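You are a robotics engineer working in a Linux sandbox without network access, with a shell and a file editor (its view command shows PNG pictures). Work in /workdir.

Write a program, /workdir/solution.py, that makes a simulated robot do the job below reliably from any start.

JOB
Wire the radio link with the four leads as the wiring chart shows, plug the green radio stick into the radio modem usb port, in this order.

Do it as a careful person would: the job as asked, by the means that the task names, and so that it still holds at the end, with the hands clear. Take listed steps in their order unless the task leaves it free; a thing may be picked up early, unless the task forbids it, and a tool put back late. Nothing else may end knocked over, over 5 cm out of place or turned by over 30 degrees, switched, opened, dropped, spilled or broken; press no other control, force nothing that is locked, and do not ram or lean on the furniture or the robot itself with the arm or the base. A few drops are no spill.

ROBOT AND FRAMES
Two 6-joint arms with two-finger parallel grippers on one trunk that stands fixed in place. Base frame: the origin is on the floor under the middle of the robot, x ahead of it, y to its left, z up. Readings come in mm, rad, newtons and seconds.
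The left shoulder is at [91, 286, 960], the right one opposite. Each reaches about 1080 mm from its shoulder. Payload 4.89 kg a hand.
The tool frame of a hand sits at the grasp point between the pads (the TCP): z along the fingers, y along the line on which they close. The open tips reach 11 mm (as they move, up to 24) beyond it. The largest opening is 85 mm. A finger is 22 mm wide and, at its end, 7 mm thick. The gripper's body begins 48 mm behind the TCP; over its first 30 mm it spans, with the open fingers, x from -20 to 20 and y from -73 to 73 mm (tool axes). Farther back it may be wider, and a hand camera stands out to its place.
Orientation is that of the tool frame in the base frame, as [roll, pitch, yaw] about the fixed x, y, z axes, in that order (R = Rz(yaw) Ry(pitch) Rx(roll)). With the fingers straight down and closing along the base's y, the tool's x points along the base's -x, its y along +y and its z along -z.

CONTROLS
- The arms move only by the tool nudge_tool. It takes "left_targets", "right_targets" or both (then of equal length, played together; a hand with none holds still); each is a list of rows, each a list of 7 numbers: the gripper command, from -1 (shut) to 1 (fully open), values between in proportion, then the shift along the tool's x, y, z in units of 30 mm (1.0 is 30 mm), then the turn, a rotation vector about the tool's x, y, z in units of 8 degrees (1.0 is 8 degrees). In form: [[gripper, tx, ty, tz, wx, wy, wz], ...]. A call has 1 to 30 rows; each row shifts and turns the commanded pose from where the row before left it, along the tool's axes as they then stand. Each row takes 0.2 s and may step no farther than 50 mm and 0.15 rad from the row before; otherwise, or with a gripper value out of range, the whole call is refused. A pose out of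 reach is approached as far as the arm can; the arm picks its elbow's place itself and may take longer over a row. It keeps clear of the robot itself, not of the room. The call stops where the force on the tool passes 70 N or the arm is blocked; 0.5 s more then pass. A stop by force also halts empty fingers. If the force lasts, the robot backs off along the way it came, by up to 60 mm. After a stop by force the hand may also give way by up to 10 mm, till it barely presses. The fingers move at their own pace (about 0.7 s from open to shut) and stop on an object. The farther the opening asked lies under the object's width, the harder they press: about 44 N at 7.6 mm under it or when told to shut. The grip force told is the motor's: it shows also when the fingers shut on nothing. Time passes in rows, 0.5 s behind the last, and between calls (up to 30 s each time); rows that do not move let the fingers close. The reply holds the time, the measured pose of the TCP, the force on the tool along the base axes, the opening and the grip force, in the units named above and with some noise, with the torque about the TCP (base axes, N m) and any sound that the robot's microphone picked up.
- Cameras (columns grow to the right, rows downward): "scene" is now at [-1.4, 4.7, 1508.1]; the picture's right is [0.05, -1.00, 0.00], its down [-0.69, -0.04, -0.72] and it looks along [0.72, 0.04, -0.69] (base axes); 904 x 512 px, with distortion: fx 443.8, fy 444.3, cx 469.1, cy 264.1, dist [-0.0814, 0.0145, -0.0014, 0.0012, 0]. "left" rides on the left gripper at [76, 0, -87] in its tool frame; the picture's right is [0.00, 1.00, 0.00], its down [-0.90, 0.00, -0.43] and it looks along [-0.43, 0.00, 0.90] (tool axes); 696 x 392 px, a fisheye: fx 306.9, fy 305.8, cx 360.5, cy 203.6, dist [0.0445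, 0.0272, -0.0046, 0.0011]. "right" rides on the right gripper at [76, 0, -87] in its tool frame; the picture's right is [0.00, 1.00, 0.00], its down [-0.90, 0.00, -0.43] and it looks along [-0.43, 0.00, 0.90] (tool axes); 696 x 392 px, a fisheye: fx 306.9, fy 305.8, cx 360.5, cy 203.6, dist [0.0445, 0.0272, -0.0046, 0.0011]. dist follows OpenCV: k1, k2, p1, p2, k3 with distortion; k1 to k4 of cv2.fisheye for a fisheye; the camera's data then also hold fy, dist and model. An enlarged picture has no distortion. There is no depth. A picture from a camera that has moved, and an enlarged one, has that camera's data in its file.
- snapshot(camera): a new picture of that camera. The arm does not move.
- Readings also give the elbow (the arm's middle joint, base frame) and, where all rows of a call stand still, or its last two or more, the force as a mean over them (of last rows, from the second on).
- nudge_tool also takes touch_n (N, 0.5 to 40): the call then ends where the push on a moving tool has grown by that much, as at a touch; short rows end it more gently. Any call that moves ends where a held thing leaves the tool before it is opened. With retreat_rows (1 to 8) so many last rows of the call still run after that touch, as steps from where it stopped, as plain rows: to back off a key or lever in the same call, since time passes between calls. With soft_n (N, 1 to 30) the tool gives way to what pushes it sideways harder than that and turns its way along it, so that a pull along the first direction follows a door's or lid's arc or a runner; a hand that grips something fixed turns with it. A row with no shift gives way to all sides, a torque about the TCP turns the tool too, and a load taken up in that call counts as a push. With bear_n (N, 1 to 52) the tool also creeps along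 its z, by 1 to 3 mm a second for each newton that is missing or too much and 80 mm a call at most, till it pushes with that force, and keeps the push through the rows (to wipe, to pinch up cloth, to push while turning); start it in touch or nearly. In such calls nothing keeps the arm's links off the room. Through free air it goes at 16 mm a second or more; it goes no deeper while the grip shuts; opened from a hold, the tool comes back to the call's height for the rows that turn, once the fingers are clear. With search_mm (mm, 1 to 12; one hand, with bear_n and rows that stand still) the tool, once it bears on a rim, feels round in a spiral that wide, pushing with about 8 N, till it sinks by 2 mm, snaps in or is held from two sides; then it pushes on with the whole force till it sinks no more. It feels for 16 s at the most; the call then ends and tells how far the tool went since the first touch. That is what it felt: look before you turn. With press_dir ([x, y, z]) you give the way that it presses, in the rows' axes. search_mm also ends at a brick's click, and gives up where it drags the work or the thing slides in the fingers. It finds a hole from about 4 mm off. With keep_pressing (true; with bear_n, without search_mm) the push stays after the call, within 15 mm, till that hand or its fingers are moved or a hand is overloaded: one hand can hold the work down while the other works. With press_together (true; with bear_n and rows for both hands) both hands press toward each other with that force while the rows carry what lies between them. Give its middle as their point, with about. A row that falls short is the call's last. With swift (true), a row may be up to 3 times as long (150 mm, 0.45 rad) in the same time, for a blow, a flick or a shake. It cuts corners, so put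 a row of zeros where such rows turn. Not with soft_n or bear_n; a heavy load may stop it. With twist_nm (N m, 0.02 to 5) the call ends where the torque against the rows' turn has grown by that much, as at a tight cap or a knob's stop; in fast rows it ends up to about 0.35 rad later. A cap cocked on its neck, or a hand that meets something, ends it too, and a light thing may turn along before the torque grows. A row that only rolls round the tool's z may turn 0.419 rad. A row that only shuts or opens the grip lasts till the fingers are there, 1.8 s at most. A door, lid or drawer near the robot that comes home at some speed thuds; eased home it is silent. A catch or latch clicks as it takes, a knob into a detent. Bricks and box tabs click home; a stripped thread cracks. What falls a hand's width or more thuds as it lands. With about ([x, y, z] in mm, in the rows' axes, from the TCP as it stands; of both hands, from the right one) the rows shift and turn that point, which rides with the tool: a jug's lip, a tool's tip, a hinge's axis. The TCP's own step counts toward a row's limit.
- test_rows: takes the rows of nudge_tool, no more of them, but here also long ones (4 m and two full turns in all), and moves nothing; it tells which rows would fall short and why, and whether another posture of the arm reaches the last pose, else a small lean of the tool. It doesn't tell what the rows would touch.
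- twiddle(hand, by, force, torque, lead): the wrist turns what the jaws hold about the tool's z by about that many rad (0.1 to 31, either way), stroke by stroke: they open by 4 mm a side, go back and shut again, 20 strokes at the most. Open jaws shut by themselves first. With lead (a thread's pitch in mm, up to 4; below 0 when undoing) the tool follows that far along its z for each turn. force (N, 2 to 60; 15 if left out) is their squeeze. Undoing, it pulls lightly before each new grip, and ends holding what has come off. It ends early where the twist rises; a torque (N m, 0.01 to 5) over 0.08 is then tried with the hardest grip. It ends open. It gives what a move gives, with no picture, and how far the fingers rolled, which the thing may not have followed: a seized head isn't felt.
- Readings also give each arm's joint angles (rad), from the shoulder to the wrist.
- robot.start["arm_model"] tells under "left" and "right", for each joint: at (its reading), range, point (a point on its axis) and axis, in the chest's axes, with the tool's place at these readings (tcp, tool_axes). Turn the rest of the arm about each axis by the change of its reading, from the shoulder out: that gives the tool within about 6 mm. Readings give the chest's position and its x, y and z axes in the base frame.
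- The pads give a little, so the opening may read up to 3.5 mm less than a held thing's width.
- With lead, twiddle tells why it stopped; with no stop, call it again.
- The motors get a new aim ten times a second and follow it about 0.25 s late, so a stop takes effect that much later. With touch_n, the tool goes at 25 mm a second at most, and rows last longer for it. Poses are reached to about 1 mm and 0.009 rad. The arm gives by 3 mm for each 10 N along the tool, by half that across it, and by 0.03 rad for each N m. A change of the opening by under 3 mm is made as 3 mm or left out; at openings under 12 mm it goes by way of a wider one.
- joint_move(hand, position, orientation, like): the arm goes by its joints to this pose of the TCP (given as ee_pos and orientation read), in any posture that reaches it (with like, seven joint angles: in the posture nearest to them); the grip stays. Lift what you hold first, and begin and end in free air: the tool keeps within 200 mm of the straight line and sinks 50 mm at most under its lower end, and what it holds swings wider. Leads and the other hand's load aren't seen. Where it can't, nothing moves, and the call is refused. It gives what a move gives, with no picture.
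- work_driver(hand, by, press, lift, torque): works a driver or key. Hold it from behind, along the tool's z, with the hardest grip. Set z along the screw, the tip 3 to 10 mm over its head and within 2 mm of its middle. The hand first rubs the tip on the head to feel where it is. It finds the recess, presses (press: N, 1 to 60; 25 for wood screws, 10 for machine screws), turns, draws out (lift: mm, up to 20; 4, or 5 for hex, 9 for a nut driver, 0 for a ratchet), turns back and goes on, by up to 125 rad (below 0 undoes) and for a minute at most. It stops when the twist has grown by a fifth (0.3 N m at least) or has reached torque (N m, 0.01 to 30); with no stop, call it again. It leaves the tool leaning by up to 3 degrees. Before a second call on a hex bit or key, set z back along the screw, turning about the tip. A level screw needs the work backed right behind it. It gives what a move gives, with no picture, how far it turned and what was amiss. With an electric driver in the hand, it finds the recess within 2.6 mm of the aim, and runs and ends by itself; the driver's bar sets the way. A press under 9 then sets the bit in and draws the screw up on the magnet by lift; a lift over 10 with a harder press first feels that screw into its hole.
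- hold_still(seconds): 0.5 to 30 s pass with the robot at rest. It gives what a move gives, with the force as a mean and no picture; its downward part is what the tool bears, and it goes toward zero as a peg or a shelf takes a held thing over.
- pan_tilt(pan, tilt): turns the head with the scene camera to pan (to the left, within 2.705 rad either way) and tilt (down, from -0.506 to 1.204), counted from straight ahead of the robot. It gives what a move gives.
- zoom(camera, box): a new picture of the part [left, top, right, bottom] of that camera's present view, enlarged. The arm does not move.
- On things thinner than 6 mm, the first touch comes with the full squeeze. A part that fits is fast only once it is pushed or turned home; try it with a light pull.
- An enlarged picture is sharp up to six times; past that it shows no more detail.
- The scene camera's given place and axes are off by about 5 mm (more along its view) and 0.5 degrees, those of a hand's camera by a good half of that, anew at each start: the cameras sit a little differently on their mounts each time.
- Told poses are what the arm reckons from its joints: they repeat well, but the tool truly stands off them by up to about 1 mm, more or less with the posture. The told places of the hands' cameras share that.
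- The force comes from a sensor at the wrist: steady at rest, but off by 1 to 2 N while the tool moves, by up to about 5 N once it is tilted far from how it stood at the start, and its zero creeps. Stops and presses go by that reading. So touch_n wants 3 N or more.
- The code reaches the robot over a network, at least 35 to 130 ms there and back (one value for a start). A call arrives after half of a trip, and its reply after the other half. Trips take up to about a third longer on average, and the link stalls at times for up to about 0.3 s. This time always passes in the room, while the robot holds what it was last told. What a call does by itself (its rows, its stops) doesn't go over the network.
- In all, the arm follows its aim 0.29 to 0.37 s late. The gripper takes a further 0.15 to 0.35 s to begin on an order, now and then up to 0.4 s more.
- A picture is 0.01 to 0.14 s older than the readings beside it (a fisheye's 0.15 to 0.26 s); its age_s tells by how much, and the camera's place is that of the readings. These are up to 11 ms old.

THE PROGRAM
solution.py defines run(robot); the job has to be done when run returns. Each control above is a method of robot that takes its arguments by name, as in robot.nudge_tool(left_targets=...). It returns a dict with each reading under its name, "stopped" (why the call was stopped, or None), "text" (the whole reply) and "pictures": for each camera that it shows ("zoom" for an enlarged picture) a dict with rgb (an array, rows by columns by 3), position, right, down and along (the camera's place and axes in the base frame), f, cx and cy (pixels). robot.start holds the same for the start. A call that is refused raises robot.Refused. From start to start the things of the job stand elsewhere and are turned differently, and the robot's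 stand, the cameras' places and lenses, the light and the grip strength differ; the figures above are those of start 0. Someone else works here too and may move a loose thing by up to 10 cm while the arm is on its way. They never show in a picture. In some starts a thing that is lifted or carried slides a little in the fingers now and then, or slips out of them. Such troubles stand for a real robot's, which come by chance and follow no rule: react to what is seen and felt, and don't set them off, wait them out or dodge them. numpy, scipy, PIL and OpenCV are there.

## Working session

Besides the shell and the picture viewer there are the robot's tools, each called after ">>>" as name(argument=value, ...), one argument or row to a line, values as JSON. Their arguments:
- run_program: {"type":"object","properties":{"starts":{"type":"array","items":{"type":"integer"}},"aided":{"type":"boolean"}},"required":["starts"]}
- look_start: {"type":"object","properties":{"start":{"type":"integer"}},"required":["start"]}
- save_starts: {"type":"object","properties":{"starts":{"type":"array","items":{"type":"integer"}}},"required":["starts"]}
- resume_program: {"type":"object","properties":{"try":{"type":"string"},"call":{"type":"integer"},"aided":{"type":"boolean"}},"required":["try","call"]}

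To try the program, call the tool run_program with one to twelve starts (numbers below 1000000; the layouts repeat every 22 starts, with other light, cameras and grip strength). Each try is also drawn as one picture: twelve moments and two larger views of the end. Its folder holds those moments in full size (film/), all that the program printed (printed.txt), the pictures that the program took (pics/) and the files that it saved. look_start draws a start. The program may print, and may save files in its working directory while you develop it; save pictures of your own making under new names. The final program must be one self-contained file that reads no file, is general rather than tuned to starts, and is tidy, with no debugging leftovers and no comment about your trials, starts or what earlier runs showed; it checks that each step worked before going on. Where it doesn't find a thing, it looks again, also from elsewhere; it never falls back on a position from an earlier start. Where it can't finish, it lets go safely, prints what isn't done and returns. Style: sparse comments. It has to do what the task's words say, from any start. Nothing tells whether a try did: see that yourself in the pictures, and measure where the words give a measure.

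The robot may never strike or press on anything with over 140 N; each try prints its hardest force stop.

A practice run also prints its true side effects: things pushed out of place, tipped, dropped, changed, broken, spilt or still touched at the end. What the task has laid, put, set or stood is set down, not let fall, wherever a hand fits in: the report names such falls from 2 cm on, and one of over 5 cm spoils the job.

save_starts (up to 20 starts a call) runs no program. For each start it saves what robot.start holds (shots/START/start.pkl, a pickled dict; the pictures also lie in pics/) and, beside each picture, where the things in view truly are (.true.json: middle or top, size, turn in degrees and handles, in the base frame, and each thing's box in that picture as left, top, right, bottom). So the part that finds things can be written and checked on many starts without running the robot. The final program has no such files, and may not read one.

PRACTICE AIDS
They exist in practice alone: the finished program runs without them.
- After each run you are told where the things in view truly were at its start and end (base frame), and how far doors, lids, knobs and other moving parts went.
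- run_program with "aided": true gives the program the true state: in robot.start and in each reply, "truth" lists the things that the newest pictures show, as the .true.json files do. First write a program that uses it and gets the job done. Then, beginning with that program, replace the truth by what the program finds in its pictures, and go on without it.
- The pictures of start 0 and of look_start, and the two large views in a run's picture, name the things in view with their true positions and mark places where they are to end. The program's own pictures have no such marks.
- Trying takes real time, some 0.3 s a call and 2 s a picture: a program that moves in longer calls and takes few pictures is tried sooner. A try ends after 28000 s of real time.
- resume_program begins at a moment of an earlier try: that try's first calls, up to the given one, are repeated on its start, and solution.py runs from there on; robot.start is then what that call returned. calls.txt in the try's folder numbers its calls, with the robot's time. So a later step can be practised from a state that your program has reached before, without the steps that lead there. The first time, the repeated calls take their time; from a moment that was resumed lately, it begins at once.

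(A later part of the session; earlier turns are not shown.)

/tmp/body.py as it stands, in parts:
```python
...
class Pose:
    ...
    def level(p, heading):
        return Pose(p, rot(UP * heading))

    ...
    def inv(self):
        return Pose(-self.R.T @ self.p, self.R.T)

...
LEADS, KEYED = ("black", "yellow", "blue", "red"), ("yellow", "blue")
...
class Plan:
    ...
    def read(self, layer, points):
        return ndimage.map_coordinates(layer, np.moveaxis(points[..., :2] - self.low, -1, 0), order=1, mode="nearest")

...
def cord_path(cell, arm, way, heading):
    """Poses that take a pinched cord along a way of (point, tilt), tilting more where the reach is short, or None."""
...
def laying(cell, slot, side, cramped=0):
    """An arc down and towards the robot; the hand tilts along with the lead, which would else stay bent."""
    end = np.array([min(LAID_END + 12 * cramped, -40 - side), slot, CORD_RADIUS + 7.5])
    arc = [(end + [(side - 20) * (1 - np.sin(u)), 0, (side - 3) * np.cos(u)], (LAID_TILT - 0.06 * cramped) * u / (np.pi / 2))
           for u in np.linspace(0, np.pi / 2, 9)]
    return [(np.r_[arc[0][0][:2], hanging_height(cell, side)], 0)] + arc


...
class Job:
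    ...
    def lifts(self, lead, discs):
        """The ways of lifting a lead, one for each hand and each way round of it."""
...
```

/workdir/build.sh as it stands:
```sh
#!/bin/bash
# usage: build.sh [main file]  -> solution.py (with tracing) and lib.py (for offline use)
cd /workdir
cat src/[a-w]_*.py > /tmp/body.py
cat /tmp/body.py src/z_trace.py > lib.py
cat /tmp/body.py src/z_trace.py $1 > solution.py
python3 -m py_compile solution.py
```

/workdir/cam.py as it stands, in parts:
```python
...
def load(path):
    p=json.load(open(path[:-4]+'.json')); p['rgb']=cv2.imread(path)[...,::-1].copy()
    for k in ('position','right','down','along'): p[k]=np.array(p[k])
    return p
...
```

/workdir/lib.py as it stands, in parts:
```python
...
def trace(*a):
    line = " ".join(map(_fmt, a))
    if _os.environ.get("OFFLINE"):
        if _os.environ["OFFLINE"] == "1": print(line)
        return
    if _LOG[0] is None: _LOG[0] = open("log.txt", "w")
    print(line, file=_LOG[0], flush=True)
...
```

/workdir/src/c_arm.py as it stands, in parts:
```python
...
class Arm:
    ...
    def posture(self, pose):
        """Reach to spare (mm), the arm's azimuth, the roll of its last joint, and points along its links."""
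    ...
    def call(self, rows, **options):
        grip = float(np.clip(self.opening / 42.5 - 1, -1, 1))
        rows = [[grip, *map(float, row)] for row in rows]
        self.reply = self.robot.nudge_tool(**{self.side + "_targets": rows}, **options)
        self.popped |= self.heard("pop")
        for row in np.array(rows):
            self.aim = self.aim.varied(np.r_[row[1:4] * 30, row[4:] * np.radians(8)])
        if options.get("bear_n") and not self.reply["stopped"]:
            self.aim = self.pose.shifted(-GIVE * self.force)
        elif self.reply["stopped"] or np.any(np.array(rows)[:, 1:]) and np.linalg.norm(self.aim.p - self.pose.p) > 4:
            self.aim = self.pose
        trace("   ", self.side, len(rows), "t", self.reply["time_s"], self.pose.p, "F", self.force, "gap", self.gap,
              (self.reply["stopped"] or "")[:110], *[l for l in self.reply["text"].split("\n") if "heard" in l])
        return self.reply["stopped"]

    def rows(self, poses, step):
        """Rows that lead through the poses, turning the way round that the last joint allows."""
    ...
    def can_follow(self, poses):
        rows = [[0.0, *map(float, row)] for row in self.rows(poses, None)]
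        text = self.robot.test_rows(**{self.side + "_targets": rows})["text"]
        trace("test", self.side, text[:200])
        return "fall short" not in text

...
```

```bash
cd /workdir && cat src/h_hand.py
```

```text
HOVER, CARRY_HEIGHT, STROKE = 45.0, 53.0, 40.0
LIGHT_PUSH, FIRM_PUSH = 15.0, 46.0
ON_BENCH = (9, 9, 2, 0.15, 0.08, 0.35)  # how far a fit may go from its start: mm along x, y, z and rad about them
IN_HAND = (6, 0.7, 4, 0.03, 0.2, 0.04)
IN_PORT = (6, 3, 3, 0.05, 0.05, 0.05)


def grip_of(colour, lean, scant=False):
    """Where a plug sits in the tool frame, with the fingertips just short of its underside or else far up and ahead."""
    c, s, tip, half = np.cos(lean), np.sin(lean), tip_length(20), SHAPES[colour].half
    back = max(tip * s + 11 * c - half[0] + 5, 18 * s - 8 * scant)
    return Pose([-back, 0, tip * c + 11 * s + 1.2 + 2.5 * scant - half[2]], tool_axes(0, lean)).inv()


def behind(colour, end, lean, tilt, skew):
    """Where a plug lies in the tool frame when the outside of the shut fingers is 6 mm off one of its ends."""
    shape = SHAPES[colour]
    axes = rot([0, -lean, 0]) @ rot([-tilt, 0, 0]) @ tool_axes(-np.pi / 2, 0)
    edge = np.array([[-11, -7.5, tip_length(0)], [11, -7.5, tip_length(0)]]) @ axes.T
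    tool = Pose(np.array([12.5 + 11 * np.tan(lean), 0, 2 - shape.half[2]]) - [*edge.mean(0)[:2], edge[:, 2].min()], axes)
    corner = [shape.end, 0, 0] if end else [shape.tip, np.clip(40 * skew, -5, 5), 0]
    return (Pose.level(corner, end + skew) * tool).inv()


def shoved(plug, grip, stroke):
    """The tool's way down behind a plug and on; it rises a little, as the slanting finger would else wedge the plug."""
    tool = plug * grip.inv()
    return [tool.shifted(UP * 22), tool, tool.shifted(plug.R @ stroke + UP * 2)]


def carrying(colour, plug, port):
    """The plug's way from where it lies to just in front of the port, round the devices and over the cords."""
    front = seat(colour, port).shifted([SHAPES[colour].half[0] - SHAPES[colour].tip - 6, 0, 1])
    x, y, _ = plug.p
    lane = min(x, -75), max(y, ROW_LEFT + 16 + 40 * abs(np.sin(plug.heading))) if x > 0 and y > 0 else y
    return [*(Pose.level([*point, CARRY_HEIGHT], plug.heading) for point in ((x, y), (x, lane[1]), lane)),
            *(Pose([x, front.p[1], CARRY_HEIGHT]) for x in (max(lane[0], -110), front.p[0] - 10)), front]


class Misfit(Trouble):
    """A plug's nose does not go into its port."""


class Hand:
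    """What one arm does with plugs and cords."""

    def __init__(self, cell, arm):
        self.cell, self.arm = cell, arm
        self.colour = self.grip = self.sighted = self.hanging = None

    @property
    def tool(self):
        return self.cell.where(self.arm)

    @property
    def plug(self):
        return self.tool * self.grip

    def guarded(self, *tools, force=8.0, step=20.0):
        """Moves slowly and ends at a touch; tells whether the way was free."""
        stopped = self.arm.follow([self.cell.bench * tool for tool in tools], step, touch_n=force)
        return not stopped and np.linalg.norm(self.tool.p - tools[-1].p) < 4

    def fit(self, colour, guess, spread, shifts=((0,) * 6,), enough=0.7):
        """The plug near guess as a close-up shows it, or None."""
        bench, best = self.cell.bench, (None, 0.0)
        view = self.cell.look(self.arm.side, guess(corners((-50, -32, -7), (42, 32, 8))))
        hidden = hand_mask(view, self.arm.gap)
        least = 0.8 * len(contour(view, colour, bench * guess, hidden)[0])
        stash("fit", view, colour, bench * guess, spread, shifts, self.arm.gap)
        for shift in shifts:
            found = fit_plug(view, colour, bench * guess.varied(np.array(shift, float)), spread, hidden, least)
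            if found[1] > best[1] + 0.04:
                best = found
            if best[1] > 0.9:
                break
        trace("fit", colour, best[1], best[0] and (guess.inv() * bench.inv() * best[0]).p,
              best[0] and np.degrees(rotvec((guess.inv() * bench.inv() * best[0]).R)))
        return bench.inv() * best[0] if best[1] > enough else None

    def hover_over(self, colour, guess, grip):
        """Goes over the plug and gives its pose as seen from there."""
        starts = [(x, y, 0, 0, 0, turn + flip) for flip in (0, np.pi) for x, y, turn in
                  ((0, 0, 0), (0, 10, 0), (0, -10, 0), (12, 0, 0), (-12, 0, 0), (4, 12, -0.5), (4, -12, 0.5))]
        self.cell.travel(self.arm, (guess * grip.inv()).shifted(UP * HOVER))
        plug = self.fit(colour, guess, ON_BENCH, starts)
        if plug is None:
            raise Trouble(f"the {colour} plug is not where it was seen")
        return Pose.level([*plug.p[:2], guess.p[2]], plug.heading)

    def close_on(self, colour, plug, grip):
        """Comes down round the plug and shuts in stages, which tells if anything else is between the pads."""
        arm, tool, width = self.arm, plug * grip.inv(), 2 * SHAPES[colour].half[1]
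        if self.cell.room(arm, [tool], round(arm.opening)) < 0.5:
            raise Trouble(f"there is no room for the hand at the {colour} plug")
        self.cell.move(arm, tool.shifted(UP * 22), exact=True)
        if not self.guarded(tool, force=5) and self.tool.p[2] > tool.p[2] + 2:
            raise Trouble(f"something is in the fingers' way at the {colour} plug")
        arm.fingers(width + 6)
        arm.fingers(width + 1.5)
        trace("staged", arm.gap, arm.squeeze)
        if arm.squeeze < 2.5:
            arm.fingers(0)
        trace("shut", arm.gap, arm.squeeze)
        if arm.opening > 0 or abs(arm.gap - width) > 1.6:
            raise Trouble(f"the fingers did not close cleanly on the {colour} plug")
        self.colour, self.grip = colour, self.square(self.tool.inv() * plug)
        self.sighted = self.sight_grip(self.grip)

    @staticmethod
    def square(grip):
        """The same place in the hand, but centred between the pads and flat against them."""
        return Pose(grip.p * [1, 0, 1], rot([0, np.arctan2(-grip.R[2, 0], grip.R[0, 0]), 0]))

    def sight_grip(self, expected):
        plug = self.fit(self.colour, self.tool * expected, IN_HAND, enough=0.45)
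        if plug is None:
            raise Trouble(f"the {self.colour} plug is not properly in the hand")
        return self.square(self.tool.inv() * plug)

    def mind_slide(self):
        """Looks whether the plug has slid in the fingers and allows for it; tells whether it had."""
        sighted = self.sight_grip(self.sighted)
        outline = [CAMERA.inv()(grip(SHAPES[self.colour].body)) for grip in (self.sighted, sighted)]
        moved = np.linalg.norm(np.subtract(*[p[:, :2] / p[:, 2:] for p in outline]), axis=1).mean() * outline[0][:, 2].mean()
        slide = self.sighted.inv() * sighted
        trace("slide", moved, slide.p, np.degrees(rotvec(slide.R)))
        if moved < 0.9:
            return False
        self.grip, self.sighted = self.grip * slide, sighted
        return True

    def carry(self, *plugs):
        tools = [plug * self.grip.inv() for plug in plugs]
        if self.cell.room(self.arm, tools, round(self.arm.gap)) < 0.5:
            raise Trouble(f"the {self.colour} plug sits badly in the hand")
        if not self.guarded(*tools, force=8):
            raise Trouble(f"the {self.colour} plug was caught or lost on its way")

    def let_go(self):
        """Opens a little and draws the fingers out the way they point."""
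        self.arm.fingers(max(self.arm.gap + 11, min(self.arm.opening, OPEN)))
        self.colour = self.grip = self.hanging = None
        tool = self.tool
        self.arm.follow([self.cell.bench * tool.shifted(UP * up - tool.R[:, 2] * out) for out, up in ((22, 0), (30, 18))], 15)

    def press(self, force, **options):
        """Pushes the held plug along its axis; tells whether it clicked home."""
        self.arm.call([STILL] * 5, press_dir=list(self.grip.R[:, 0]), bear_n=force, **options)
        trace("pushed", force, bool(options), self.arm.heard("snap"), self.plug.p - seat(self.colour, self.port).p)
        return self.arm.heard("snap")

    def entered(self):
        return self.plug.p[0] + SHAPES[self.colour].tip > 4

    def push_home(self, port, feel=False):
        """Pushes the nose into the port, feeling for it if need be, and then home; tells whether it clicked."""
        self.port = port  # DEBUG
        clicked = not feel and self.press(LIGHT_PUSH)
        if not clicked and not self.entered():
            clicked = self.press(LIGHT_PUSH, search_mm=4)
        if clicked or self.entered() and self.press(FIRM_PUSH):
            self.cell.plugged[port] = self.colour
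            self.let_go()
        return port in self.cell.plugged

    def plug_in(self, colour, plug, grip, port):
        self.close_on(colour, plug, grip)
        *way, front = carrying(colour, self.plug, port)
        self.carry(*way)
        for attempt, lower in enumerate((0.0, 0.0, 1.5)):
            for _ in range(3):
                self.mind_slide()
                self.carry(front)
                if not self.mind_slide():
                    break
            self.cell.move(self.arm, front.shifted([4, 0, -lower]) * self.grip.inv(), step=10, exact=True)
            if self.push_home(port, feel=attempt == 1):
                return
            entered = self.entered()
            self.guarded(self.tool.shifted([front.p[0] - 6 - self.plug.p[0], 0, 0]), force=35, step=8)
        raise Trouble(f"the {colour} plug did not click into {port}") if entered else Misfit(f"the {colour} plug does not go into {port}")

    def inspect(self, colour, port):
        """The plug in the port as a close-up from over it shows it, or None."""
        return self.fit(colour, seat(colour, port), IN_PORT, [(0,) * 6, (-6, 0, 0, 0, 0, 0)])

    def spot_cord(self, colour, point, heading):
        """Where a close-up shows the cord that passes near point, set off so far that the fingers miss other cords."""
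        view = self.cell.look(self.arm.side, point + corners((-55, -55, 0), (55, 55, 0)))
        stash("cord", view, colour, point, heading, self.cell.bench)
        shown = np.float32(1 - hand_mask(view, self.arm.gap))
        maps = {name: np.minimum(image, 1) * shown for name, image in colour_maps(view, self.cell.bench).items()}
        images = maps.pop(colour), np.max(list(maps.values()), axis=0)
        shifts, found = np.arange(-50, 50.1, 0.5), []
        for turn in np.arange(-0.4, 0.41, 0.1):
            points = self.cell.bench(Pose.level(point, heading + turn)(grid(np.arange(-11, 12), shifts, 0)))
            own, others = (view.sample(points, image)[0].mean(0) for image in images)
            match = ndimage.uniform_filter1d(own, 9) - 0.004 * abs(shifts) - (abs(shifts) > 34)
            for off in np.arange(-5, 6):
                shift = shifts[match.argmax()] + off
                beyond = abs(shifts - shift) - PINCH_OPEN / 2
                blocked = others[beyond < 9].sum() + own[(beyond > -1) & (beyond < 9)].sum()
                found.append((match.max() - 0.1 * abs(turn) - 0.02 * abs(off) - 0.1 * blocked, match.max(), shift, turn))
        score, match, shift, turn = max(found)
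        trace("cord", colour, score, match, shift, turn)
        if match < 0.45:
            raise Trouble(f"the {colour} cord is not where it was seen")
        return Pose.level(point, heading + turn)([0, shift, 0]), heading + turn

    def transfer(self, colour, point, heading, lift, lay):
        """Pinches the cord, lifts the whole lead and lays it down again."""
        cell, arm = self.cell, self.arm
        arm.opening = PINCH_OPEN
        for _ in range(2):
            cell.travel(arm, pinch(point, heading).shifted(UP * HOVER))
            guess, (point, heading) = point, self.spot_cord(colour, point, heading)
            if np.linalg.norm(point - guess) < 9:
                break
        tool = pinch(point, heading)
        cell.move(arm, tool.shifted(UP * HOVER), tool.shifted(UP * 12))
        self.guarded(tool.shifted(UP * -3), force=3.5, step=4)
        trace("tips", self.tool.p[2] - tool.p[2])
        if self.tool.p[2] > tool.p[2] + 2.5:
            raise Trouble(f"something is in the fingers' way at the {colour} cord")
        arm.fingers(0)
        trace("pinched", arm.gap, arm.squeeze)
        if not 1.2 < arm.gap < 5.5:
            raise Trouble(f"the fingers did not close cleanly on the {colour} cord")
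        self.hanging = lift[::-1]
        if not self.guarded(*lift[1:], force=8):
            raise Trouble(f"the {colour} lead was caught or lost as it was lifted")
        self.hanging = lay
        cell.move(arm, lay[0], step=25)
        cell.move(arm, *lay[1:], step=15)
        self.let_go()

    def shove(self, colour, plug, grip, stroke):
        """Comes down behind a plug with the fingers shut and pushes it; gives its likely new pose."""
        above, down, end = shoved(plug, grip, stroke)
        if self.cell.room(self.arm, [above, down, end], 0) < 0.5:
            raise Trouble(f"there is no room for the hand at the {colour} plug")
        self.cell.move(self.arm, above, exact=True)
        if not self.guarded(down, force=5):
            raise Trouble(f"something is in the fingers' way at the {colour} plug")
        self.guarded(end, force=12)
        went = (self.tool.p - down.p) * [1, 1, 0]
        back = went * -6 / max(np.linalg.norm(went), 6)
        self.cell.move(self.arm, self.tool.shifted(back + UP * 3), self.tool.shifted(back + UP * HOVER), step=15)
        return plug.shifted((went + back) / 2)

    def give_up(self):
        """Sets down what is still in the hand and rises."""
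        if self.hanging and self.arm.gap > 0.7:
            nearest = np.argmin([np.linalg.norm(tool.p - self.tool.p) for tool in self.hanging])
            self.guarded(*self.hanging[nearest:], force=8)
        elif self.colour and self.arm.gap > 8:
            tool, plug = self.tool, self.plug
            if plug.p[0] > -70 and plug.p[1] < ROW_LEFT:
                self.guarded(tool.shifted([-70 - plug.p[0], 0, 0]), force=30)
            self.guarded(self.tool.shifted(UP * (SHAPES[self.colour].half[2] - plug.p[2])), force=4)
        if self.arm.opening == 0 or self.tool.p[2] < 70:
            self.let_go()
```

```bash
cd /workdir && cat src/i_job.py src/z_trace.py src/x_flip.py; cat lg.sh lv.sh
```

```text
WIRING = {"black": ("24V", "DC"), "yellow": ("LAN", "2"), "blue": ("3", "NET"), "red": ("TRIG", "IN")}
STICK_PORT = "USB"
BENCH_SPOTS = [(-170, y) for y in (380, 200, 20, -170)]
STICK_SPOTS = [(40, 470), (130, 440), (-120, 430), (130, 300)] + BENCH_SPOTS
LEANS = np.radians([16, 20, 24, 12, 8, 28, 32])


class Job:
    def __init__(self, robot):
        self.cell = Cell(robot)
        self.hands = [Hand(self.cell, arm) for arm in self.cell.arms.values()]
        self.wiring = WIRING
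        self.laid_home = dict.fromkeys(LEADS, 0)
        self.misses = dict.fromkeys(SHAPES, 0)
        self.bad_pinches = {colour: [] for colour in LEADS}
        self.slots, self.clicked, self.checked = {}, set(), set()

    def open_ports(self, colour):
        return [port for port in self.wiring[colour] if port not in self.cell.plugged]

    def find(self, plan, colour, count, spots):
        """The loose plugs of a colour; looks from nearer by if the plan shows too few."""
        for spot in [*spots, None]:
            found = [plug for fit, plug in plan.find(colour, count) if fit > 0.48]
            if len(found) == count:
                trace("found", colour, *[np.r_[p.p[:2], np.degrees(p.heading)] for p in found])
                return found
            if spot:
                self.cell.look_down(plan, *spot)
        raise Trouble(f"a {colour} plug is nowhere to be seen")

    def loops(self):
        return np.concatenate([np.zeros((0, 3))] + [loop_discs(self.wiring[c]) for c in LEADS if not self.open_ports(c)])

    def hands_for(self, colour, port):
        tool = seat(colour, port) * grip_of(colour, LEANS[0]).inv()
        return sorted(self.hands, key=lambda hand: -self.cell.reach(hand.arm, tool))

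    def taking(self, colour, plug, port, opening):
        """The room, the hand and the grip of the plainest way of taking a plug to a port, else of the roomiest."""
        cell, width, best = self.cell, round(2 * SHAPES[colour].half[1]), (-np.inf, None, None)
        hands = self.hands_for(colour, port)
        for skew, scant, lean, hand in itertools.product((0, 0.08, -0.08, 0.16, -0.16), (False, True), LEANS, hands):
            grip, held = grip_of(colour, lean, scant), plug * Pose.level([0, 0, 0], skew)
            tools = [pose * grip.inv() for pose in (held, *carrying(colour, held, port), seat(colour, port))]
            room = cell.room(hand.arm, tools[:2], opening)
            if room > best[0] + 0.5:
                room = min(room, cell.room(hand.arm, tools[2:], width + 11) + 3)
            if room > best[0] + 0.5:
                best = room, hand, tools[0].inv() * plug
                note = (room, hand.arm.side, np.degrees([lean, skew]), scant, opening)  # DEBUG
            if best[0] > 6:
                break
        trace("taking", colour, port, *(note if best[1] else []))
        return best

    def shoving(self, colour, plug):
        """A hand, the plug's place at it and a stroke in the plug's axes that takes it towards the open, or None."""
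        x, y, _ = plug.p
        goal = ROW_LEFT + 70 if y > ROW_LEFT - 60 else np.clip(y, -200, 300)
        heading = np.arctan2(y - goal, x + 130)
        end = 0 if abs(wrap(heading - plug.heading)) < np.pi / 2 else np.pi
        steer, best = np.clip(wrap(plug.heading + end - heading) / 2.5, -0.2, 0.2), (-np.inf, None)
        for veer, hand, lean, tilt, skew in itertools.product((0, -0.25), self.hands, np.arange(0, 0.7, 0.08),
                                                              (0, 0.1, -0.1, 0.2, 0.32), (0, 0.12, -0.12, 0.3, -0.3, 0.5)):
            fuss = 5 * lean + 6 * abs(tilt) + 12 * abs(skew) + 25 * abs(veer)
            if 8 - fuss > best[0]:
                grip = behind(colour, end, lean, tilt, skew)
                stroke = -STROKE * unit(end + steer + veer + np.clip(skew, -0.12, 0.12))
                room = self.cell.room(hand.arm, shoved(plug, grip, stroke), 0)
                if room > 2 and min(room, 8) - fuss > best[0]:
                    best = min(room, 8) - fuss, (hand, grip, stroke)
                    note = (room, np.degrees([lean, tilt, skew, steer, veer]))  # DEBUG
        trace("shoving", plug.p[:2], np.degrees(plug.heading), *(note if best[1] else []))
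        return best[1]

    def plug_in(self, colour, plug, port, discs):
        """Takes the plug to the port; where the hand has little room for that, first shoves the plug into the open."""
        for _ in range(30):
            roomy = colour != "green" and finger_room(discs, plug.p, plug.heading, OPEN) > 3
            opening, guess = OPEN if roomy else round(2 * SHAPES[colour].half[1]) + 12, plug
            room, hand, grip = self.taking(colour, plug, port, opening)
            shoving = self.shoving(colour, plug) if room < 4 else None
            if shoving:
                hand, grip, stroke = shoving
            elif room < 0.5:
                raise Trouble(f"no hand can get at the {colour} plug")
            hand.arm.opening = 0 if shoving else opening
            plug = hand.hover_over(colour, guess, grip)
            off = np.linalg.norm(plug.p - guess.p) + 40 * abs(wrap(plug.heading - guess.heading))
            if off > (3 if shoving else np.clip(room - 3, 2.5, 14)):
                continue
            if not shoving:
                hand.plug_in(colour, plug, grip, port)
                return
            plug = hand.shove(colour, plug, grip, stroke)
        raise Trouble(f"the {colour} plug could not be brought within reach")

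    def free_slots(self, hand, flip, side):
        key = hand.arm.side, flip, 20 * np.ceil(side / 20 - 0.5), bool(self.cell.plugged)
        if key not in self.slots:
            self.slots[key] = [s for s in SLOTS if cord_path(self.cell, hand.arm, laying(self.cell, s, key[2] + 10), flip - np.pi / 2)]
        return self.slots[key]

    def lifts(self, lead, discs):
        """The ways of lifting a lead, one for each hand and each way round of it."""
        found, pinches = [], lead.pinches(discs, self.bad_pinches[lead.colour])
        for hand, flip in itertools.product(self.hands, (0, np.pi)):
            for point, heading, side in pinches[:24:3]:
                lift = cord_path(self.cell, hand.arm, lifting(self.cell, lead, point, side), heading + flip)
                if lift:
                    found.append((side, hand, flip, point, heading + flip, lift))
                    break
        return sorted(found, key=lambda f: f[0])

    def sort(self, plan, leads, fixed):
        """Moves one lead if they don't all lie in front of their ports yet; tells whether it did."""
        middles = {c: np.mean([PORTS[port][0][1] for port in self.wiring[c]]) for c in LEADS}
        homes = dict(zip(sorted(LEADS, key=middles.get), np.linspace(min(middles.values()) - 8, max(middles.values()) + 8, 4)))
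        covers = []
        for a, b in itertools.combinations(leads.values(), 2):
            over, under = b.hidden_by(plan, a), a.hidden_by(plan, b)
            # Of two that are hooked together, the one that stays may get turned over, which only keyed plugs mind.
            balance = over - under + 100 * (min(over, under) > 2.5) * ((a.colour in KEYED) - (b.colour in KEYED))
            if a.touching(b).any():
                trace("touch", a.colour, b.colour, over, under)
            if abs(balance) > 1:
                covers.append((a.colour, b.colour) if balance > 0 else (b.colour, a.colour))

        def others(colour, without=()):
            return np.concatenate([fixed] + [lead.discs for c, lead in leads.items() if c != colour and c not in without])

        ready = [c for c, lead in leads.items() if self.laid_home[c] > 2 or not self.misses[c] > 1
                 and lead.ready(homes[c], others(c)) and not any(c in pair for pair in covers)]
        trace("covers", covers, "ready", ready, {c: np.round(l.span).tolist() for c, l in leads.items()})
        if len(ready) == len(leads):
            return False
        lifts = {c: self.lifts(lead, others(c, [top for top, under in covers if under == c])) for c, lead in leads.items()}
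        slots = {c: {s for side, hand, flip, *_ in lifts[c] for s in self.free_slots(hand, flip, side)} for c in leads}
        ranges = [self.free_slots(hand, flip, CORD_LENGTH / 2) for hand in self.hands for flip in (0, np.pi)]
        slots.update({slot: {s for one in ranges if slot in one for s in one} for slot in SLOTS})
        near = fixed[fixed[:, 0] < -85]
        blocked = [(y - radius, y + radius) for _, y, radius in near]
        spans = {c: np.clip(lead.span, homes[c] - 70, homes[c] + 70) if c in ready else lead.span for c, lead in leads.items()}
        moves = sorting(spans, covers, homes, ready, slots, blocked) or gathering(spans, covers, ready, slots, blocked)
        trace("moves", moves, {c: len(lifts[c]) for c in leads})
        if not moves:
            raise Trouble("no lead can be lifted")
        colour, slot = moves[0]
        side, hand, flip, point, heading, lift = next(f for f in lifts[colour] if slot in self.free_slots(f[1], f[2], f[0]))
        for cramped in range(5):
            lay = cord_path(self.cell, hand.arm, laying(self.cell, slot, side, cramped), flip - np.pi / 2)
            if lay and hand.arm.can_follow([self.cell.bench * tool for tool in lift + lay]):
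                break
        else:
            self.free_slots(hand, flip, side).remove(slot)
            self.bad_pinches[colour].append(point)
            raise Trouble(f"the {colour} lead can't be moved within the arm's reach")
        trace("transfer", colour, slot, hand.arm.side, point, side, cramped)
        self.bad_pinches[colour].append(point)
        hand.transfer(colour, point, heading, lift, lay)
        self.bad_pinches[colour].clear()
        self.laid_home[colour] += abs(slot - homes[colour]) <= HOME_SLACK
        self.misses[colour] = 0
        return True

    def wire_step(self):
        plan = self.cell.overview()
        plugs = {c: self.find(plan, c, len(self.open_ports(c)), BENCH_SPOTS) for c in LEADS if self.open_ports(c)}
        leads = {c: Lead(plan, c, found) for c, found in plugs.items() if len(found) == 2}
        stick = [plug_discs("green", plug) for fit, plug in plan.find("green", 1) if fit > 0.48]
        fixed = np.concatenate([self.loops(), *stick])
        draw(plan, leads)
        if len(leads) == len(plugs) and self.sort(plan, leads, fixed):
            return
        colour = min(plugs, key=lambda c: len(plugs[c]))
        plug = max(plugs[colour], key=lambda plug: plug.p[1])
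        discs = np.concatenate([fixed] + [lead.discs for c, lead in leads.items() if c != colour])
        self.misses[colour] += 1
        self.plug_in(colour, plug, self.open_ports(colour)[0], discs)
        self.misses[colour] = 0

    def stick_step(self):
        plan = self.cell.overview()
        self.plug_in("green", self.find(plan, "green", 1, STICK_SPOTS)[0], STICK_PORT, self.loops())

    def wanted(self):
        return [(colour, port) for colour in LEADS for port in self.wiring[colour]] + [("green", STICK_PORT)]

    def missing(self):
        return [(colour, port) for colour, port in self.wanted() if port not in self.cell.plugged]

    def check(self, colour, port):
        """Looks whether the plug sits in its port, and pushes it home if it stands out."""
        cell, hand = self.cell, self.hands_for(colour, port)[0]
        hand.arm.opening = round(2 * SHAPES[colour].half[1]) + 12
        for lean in (LEANS[0], LEANS[-1]):
            grip = grip_of(colour, lean)
            cell.travel(hand.arm, (seat(colour, port) * grip.inv()).shifted(UP * HOVER))
            plug = hand.inspect(colour, port)
            if plug:
                break
        cell.plugged.pop(port, None)
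        if plug and plug.p[0] > seat(colour, port).p[0] - 2.5:
            cell.plugged[port] = colour
        elif plug:
            hand.close_on(colour, Pose([plug.p[0], *PORTS[port][0][1:]]), grip)
            if not hand.push_home(port):
                raise Trouble(f"the {colour} plug did not click into {port}")
        trace("check", colour, port, port in cell.plugged)

    def check_all(self):
        for hand in self.hands:
            hand.arm.popped = False
        for colour, port in self.wanted():
            if port in self.clicked:
                self.check(colour, port)
        self.checked = set(self.cell.plugged)

    def step(self):
        """Does the next thing; tells whether any was left."""
        missing = self.missing()
        self.clicked |= set(self.cell.plugged)
        wired = all(colour == "green" for colour, _ in missing)
        if any(hand.arm.popped for hand in self.hands) or wired and self.checked != set(self.cell.plugged):
            self.check_all()
        elif missing:
            self.stick_step() if wired else self.wire_step()
        else:
            return False
        return True

    def work(self):
        self.cell.survey()
        setbacks = 0
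        for _ in range(80):
            try:
                if not self.step():
                    break
            except (Trouble, self.cell.robot.Refused) as trouble:
                print("Trying again:", trouble)
                trace("TROUBLE", trouble)
                self.let_go()
                setbacks += 1
                if setbacks > 10:
                    break

    def let_go(self):
        for hand in self.hands:
            hand.give_up()

    def withdraw(self):
        self.let_go()
        for arm in self.cell.arms.values():
            self.cell.go_home(arm)


def run(robot):
    job = Job(robot)
    for part in (job.work, job.withdraw):
        try:
            part()
        except Exception as trouble:
            print("Stopped:", trouble)
            import traceback; trace(traceback.format_exc())  # DEBUG
    for colour, port in job.missing():
        print(f"Not done: {colour} plug into {port}")
    job.cell.overview()  # DEBUG


import os as _os
_LOG = [None]
def _fmt(a):
    if isinstance(a, (float, np.floating)): return f"{a:.2f}"
    if isinstance(a, np.ndarray): return "[" + " ".join(f"{v:.1f}" for v in a.ravel()) + "]"
    return str(a)
def trace(*a):
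    line = " ".join(map(_fmt, a))
    if _os.environ.get("OFFLINE"):
        if _os.environ["OFFLINE"] == "1": print(line)
        return
    if _LOG[0] is None: _LOG[0] = open("log.txt", "w")
    print(line, file=_LOG[0], flush=True)
_TRUTH = []
def keep(reply):
    _TRUTH[:] = reply.get("truth") or []
def true_plugs(cell, colour):
    out = []
    for t in _TRUTH:
        if t["name"].startswith(colour) and ("plug" in t["name"] or "stick" in t["name"]) and "yaw" in t:
            sh = SHAPES[colour]; h = np.radians(t["yaw"] + 90)
            out.append(cell.bench.inv() * Pose.level(np.array(t["centre"]) - unit(h) * (sh.tip + sh.end) / 2, h))
    return out
_N = [0]
def show(plan, cell):
    if _os.environ.get("OFFLINE"): return
    import pickle
    _N[0] += 1
    im = np.zeros(plan.source.shape + (3,), np.uint8)
    for view in plan.views:
        v, ok = view.sample(cell.bench(plan.points + UP * 4)); im[ok] = v[ok]
    cv2.imwrite(f"over{_N[0]:02d}.jpg", im[::-1, ::-1, ::-1][int(plan.low[0]+len(im)-(170 if len(plan.views)>3 else 70)):])
    pickle.dump((cell.bench.p, cell.bench.heading, cell.mounts, getattr(cell, "plugged", None)), open(f"over{_N[0]:02d}.pkl", "wb"))
    trace("overview", _N[0])
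def draw(plan, leads):
    if _os.environ.get("OFFLINE"): return
    f = f"over{_N[0]:02d}.jpg"; im = cv2.imread(f)
    top = plan.low[0] + im.shape[0] - 1; left = plan.low[1] + im.shape[1] - 1
    for lead in leads.values():
        for x, y, r in lead.discs[::2]: cv2.circle(im, (int(left - y), int(top - x)), 1, (255, 255, 255), -1)
    cv2.imwrite(f.replace("over", "seen"), im)
def stash(kind, view, *rest):
    if _os.environ.get("OFFLINE"): return
    import pickle
    plain = lambda a: ("Pose", a.p, a.R) if isinstance(a, Pose) else a
    with open("stash.pkl", "ab") as f:
        pickle.dump((kind, {k: plain(v) for k, v in vars(view).items() if k != "rgb"}, [plain(a) for a in rest]), f)

def run(robot):
    job = Job(robot); cell = job.cell
    cell.survey()
    def leads():
        plan = cell.overview()
        return {c: Lead(plan, c, job.find(plan, c, 2, [])) for c in LEADS}
    L = leads()
    side, hand, flip, point, heading, lift = job.lifts(L["yellow"], L["black"].discs)[0]
    lay = cord_path(cell, hand.arm, laying(cell, -190, side), flip + np.pi / 2)
    hand.transfer("yellow", point, heading, lift, lay)
    L = leads()
    try:
        job.plug_in("yellow", max(L["yellow"].plugs, key=lambda p: p.p[1]), "NET", L["black"].discs)
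    except Trouble as t:
        print(t); job.let_go()
    cell.overview()
#!/bin/bash
# lg.sh RUN : log without the per-call lines
grep -v -E '^(    |ports|bench guess|found)' runs/$1*/log.txt | tr -d "'" | cut -c1-${2:-190}
#!/bin/bash
# lv.sh RUN PATTERN BEFORE AFTER : verbose log around a pattern
grep -m${5:-1} -B$3 -A$4 -E "$2" runs/$1*/log.txt | tr -d "'" | sed -E 's/stopped in row/S/; s/\((left|right) hand\): the force on the tool changed.*now li?/touch/; s/^    //; s/\.00\b//g; s/ gap / g/' | cut -c1-${W:-170}
```

```bash
cd /workdir && ls runs | tail -12; ls runs/022*; tail -12 runs/022*/log.txt | cut -c1-260; tail -5 runs/022*/calls.txt | cut -c1-400
```

```text
019_start9
020_start0
020_start11
020_start15
020_start18
020_start20
020_start4
020_start5
020_start9
021_start5
021_start9
022_start7
calls.txt
film
film.png
log.txt
over01.jpg
over01.pkl
pics
printed.txt
solution.py
stash.pkl
found blue [-83.0 422.0 10.0] [-65.0 320.0 10.0]
found red [-66.0 259.0 -10.0] [-85.0 157.0 -10.0]
    left 23 t 60.70 [630.2 -237.4 808.9] F [-0.1 0.3 0.6] gap 20.00 
cord yellow 0.53 0.93 2.50 -0.00
    left 2 t 62.10 [632.7 -236.3 776.3] F [0.6 0.0 0.9] gap 20.00 
    left 4 t 63.80 [632.7 -236.2 764.1] F [-0.2 -0.2 1.8] gap 20.00 stopped in row 4 (left hand): the force on the tool changed by as much as was asked; the commanded pose now li
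tips -0.67
    left 1 t 65.40 [632.7 -236.3 764.2] F [0.2 0.5 1.1] gap 3.50 
pinched 3.50 37.00
    left 20 t 79.30 [776.4 -171.5 1001.6] F [0.4 -0.1 -1.2] gap 3.30 
    left 24 t 80.70 [774.5 -173.3 1001.7] F [0.3 0.2 -0.7] gap 3.30 
    left 22 t 81.70 [773.6 -172.0 1000.2] F [0.5 0.0 -0.5] gap 3.30 
35 63.8 s nudge_tool
36 65.4 s nudge_tool
37 79.3 s nudge_tool
38 80.7 s nudge_tool
39 81.7 s nudge_tool
```

```bash
cd /workdir && python3 - <<'E'
import re
p='src/c_arm.py'; s=open(p).read()
s=s.replace('''        return self.reply["stopped"]

    def rows''','''        if "short" in self.reply["text"]: trace("SHORT", self.reply[self.side + "_joint angles"], self.reply["text"][:600].replace("\\n", " | "))  # DEBUG
        return self.reply["stopped"]

    def rows''')
open(p,'w').write(s)
p='src/x_flip.py'; s=open(p).read()
s=s.replace('''    side, hand, flip, point, heading, lift = job.lifts(L["yellow"], L["black"].discs)[0]
    lay = cord_path(cell, hand.arm, laying(cell, -190, side), flip + np.pi / 2)
''','''    for side, hand, flip, point, heading, lift in job.lifts(L["yellow"], L["black"].discs):
        lay = cord_path(cell, hand.arm, laying(cell, -190, side), flip + np.pi / 2)
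        trace("try", hand.arm.side, flip, side, np.degrees(heading), lay and [np.array(hand.arm.posture(cell.bench * t)[:3]) for t in (lift[0], lift[-1], lay[0], lay[-1])])
        if lay and hand.arm.can_follow([cell.bench * tool for tool in lift + lay]):
            break
''')
open(p,'w').write(s)
E
./build.sh src/x_flip.py
```

```text
(no output)
```

>>> run_program(
  starts=[7],
)

```text
start 7: the program ran to its end; ended at 142 s after 74 calls; force stops 0; side effects: none; picture: runs/023_start7/film.png
truly, at the start (base frame, mm): blue network lead middle [719.0, 354.0, 743.0]; blue network plug middle [815.0, 423.0, 747.0], turned -81.0 degrees; blue network plug middle [832.0, 320.0, 747.0], turned -81.0 degrees; red trigger lead middle [716.0, 227.0, 743.0]; red trigger plug middle [831.0, 259.0, 747.0], turned -100.0 degrees; red trigger plug middle [812.0, 156.0, 747.0], turned -100.0 degrees; black power lead middle [701.0, 38.0, 743.0]; black power plug middle [818.0, 47.0, 747.0], turned -112.0 degrees; black power plug middle [779.0, -50.0, 747.0], turned -112.0 degrees; yellow network lead middle [690.0, -214.0, 743.0]; yellow network plug middle [765.0, -122.0, 747.0], turned -65.0 degrees; yellow network plug middle [809.0, -217.0, 747.0], turned -65.0 degrees; green radio stick middle [876.0, 482.0, 748.0], turned -96.0 degrees; yellow cleaning cloth middle [819.0, 708.0, 851.0], its own corners [[948.0, 849.0, 851.0], [688.0, 839.0, 851.0], [695.0, 576.0, 851.0], [954.0, 586.0, 852.0]], 100% lying open
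truly, at the end (base frame, mm): blue network lead middle [719.0, 354.0, 743.0]; blue network plug middle [815.0, 423.0, 747.0], turned -81.0 degrees; blue network plug middle [832.0, 320.0, 747.0], turned -81.0 degrees; red trigger lead middle [716.0, 227.0, 743.0]; red trigger plug middle [831.0, 259.0, 747.0], turned -100.0 degrees; red trigger plug middle [812.0, 156.0, 747.0], turned -100.0 degrees; black power lead middle [701.0, 38.0, 743.0]; black power plug middle [818.0, 47.0, 747.0], turned -112.0 degrees; black power plug middle [779.0, -50.0, 747.0], turned -112.0 degrees; yellow network lead middle [745.0, -118.0, 757.0]; yellow network plug middle [787.0, -248.0, 747.0], turned 50.0 degrees; yellow network plug middle [880.0, -68.0, 780.0], turned 90.0 degrees; green radio stick middle [876.0, 482.0, 748.0], turned -96.0 degrees; radio modem usb port middle [901.0, 227.0, 780.0], turned -90.0 degrees
```

```bash
cd /workdir && ./lg.sh 023 400; cat runs/023*/printed.txt
```

```text
bench [894.7 0.3 740.7] -0.09 [-2.7 -0.7 -6.2 2.5 9.7 -5.2] [1.7 -0.7 4.3 -4.0 -1.4 -4.3] [-1.1 3.4 -1.7 -2.8 -1.8 -6.6]
overview 1
try left 0 175.00 -67.73 [array([59.99164427, -0.70267015, -0.48106424]), array([24.39865081, -0.59495115, -0.61742388]), array([27.29022782, -0.62630699,  2.15305546]), array([75.98375722, -0.81251679,  2.24016243])]
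test left left hand would fall short: row 11, 12 (row 11: joint 3 at its end (1 is at the shoulder); short by 9.0 mm and 1.03 rad; another posture of the arm reaches the last pose)
try left 3.14 175.00 112.27 [array([33.94715846, -0.70267015,  2.66052842]), array([24.39865081, -0.59495115,  2.52416877]), array([27.29022782, -0.62630699, -0.98853719]), array([191.49137479,  -0.81251679,  -0.90143023])]
test left left hand would fall short: row 12, 13 (row 12: joint 3 at its end (1 is at the shoulder); short by 3.0 mm and 0.105 rad; another posture of the arm reaches the last pose)
try right 0 175.00 -67.73 [array([ 1.73257325e+02,  8.36923609e-02, -1.26742675e+00]), array([107.96716368,   0.15590197,  -1.33963636]), array([115.77140568,   0.13130346,   1.43791403]), array([160.7162491 ,   0.23324682,   1.39283751])]
test right every row is in reach
cord yellow 0.53 0.93 3.00 -0.00
tips -0.69
pinched 3.50 37.10
overview 2
taking yellow NET 8.09 right [16.0 0.0] False 38.00
fit yellow 1.00 [3.0 0.2 -1.5] [0.1 0.1 -3.1]
taking yellow NET 8.09 right [16.0 0.0] False 38.00
fit yellow 1.00 [-0.2 -0.2 -1.5] [0.2 0.2 0.0]
staged 18.00 0.10
shut 16.10 36.50
fit yellow 1.00 [0.3 0.3 -0.9] [-0.0 0.0 -0.2]
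fit yellow 1.00 [0.6 0.2 -0.1] [0.0 -0.5 -0.3]
slide 0.32 [0.6 0.0 -0.1] [0.0 -0.5 0.0]
fit yellow 1.00 [0.4 0.2 -0.3] [0.0 -0.5 -0.4]
slide 0.08 [0.4 0.0 -0.3] [0.0 -0.5 0.0]
pushed 15.00 False False [-4.0 0.0 0.5]
pushed 46.00 False True [1.6 -0.1 0.8]
overview 3
```

View /workdir/runs/023_start7/film.png

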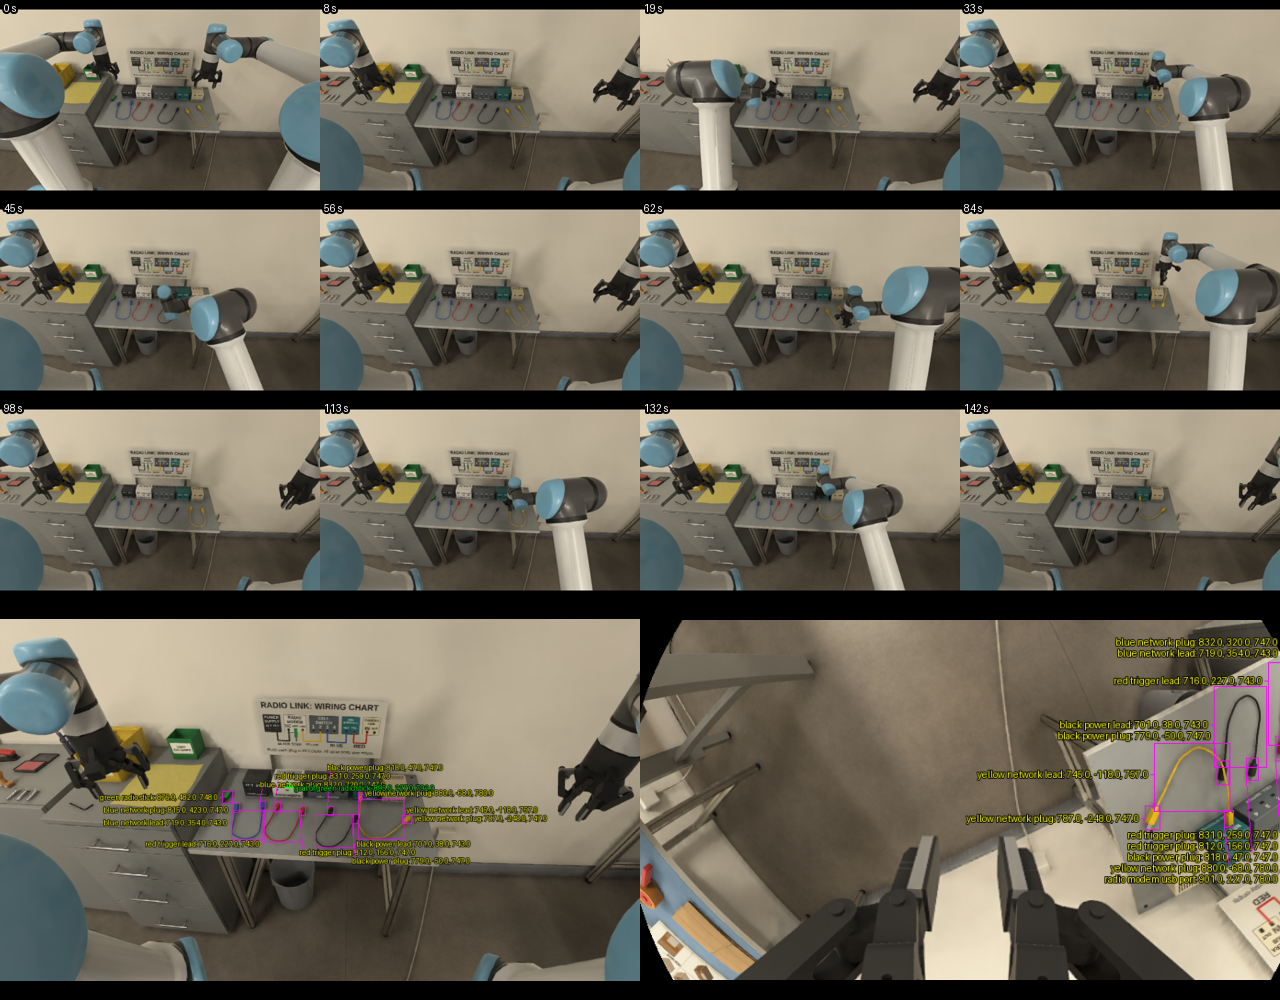

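```bash
cd /workdir
python3 - <<'E'
import os, json, glob, pickle
os.environ["OFFLINE"]="2"
import numpy as np, lib
B=pickle.load(open("benches.pkl","rb"))
print(type(B), list(B)[:3] if isinstance(B,dict) else B[:1])
for n in range(22):
    f=glob.glob(f"shots/{n}/**/*scene*.true.json",recursive=True)
    T=json.load(open(f[0]))
    T=T if isinstance(T,list) else T.get("things",T)
    s=[t for t in T if "stick" in t["name"]]
    ang=n in (1,9,18,20)
    b=lib.Pose.level([633.3,74.7,740],-np.pi/4) if ang else lib.Pose.level([895,50 if n in (5,13,17) else 0,740],0)
    if s:
        t=s[0]; print(n, np.round(b.inv()(t.get("centre",t.get("middle"))))[:2], round(t["yaw"]+90-np.degrees(b.heading)))
E
```

```text
<class 'dict'> [0, 1, 2]
0 [103. 486.] 22
1 [125. 450.] 2
2 [ 12. 463.] -17
3 [-19. 489.] 15
4 [ 23. 484.] 19
5 [105. 476.] 17
6 [-18. 490.] 9
7 [-19. 482.] -6
8 [-36. 481.] -27
10 [133. 411.] -17
11 [ 38. 465.] -7
12 [-32. 489.] -6
13 [132. 447.] -12
14 [-27. 427.] -15
15 [ 43. 437.] -14
16 [ 17. 448.] -4
17 [ -6. 458.] 12
19 [ 10. 478.] 13
21 [-14. 436.] 17
```

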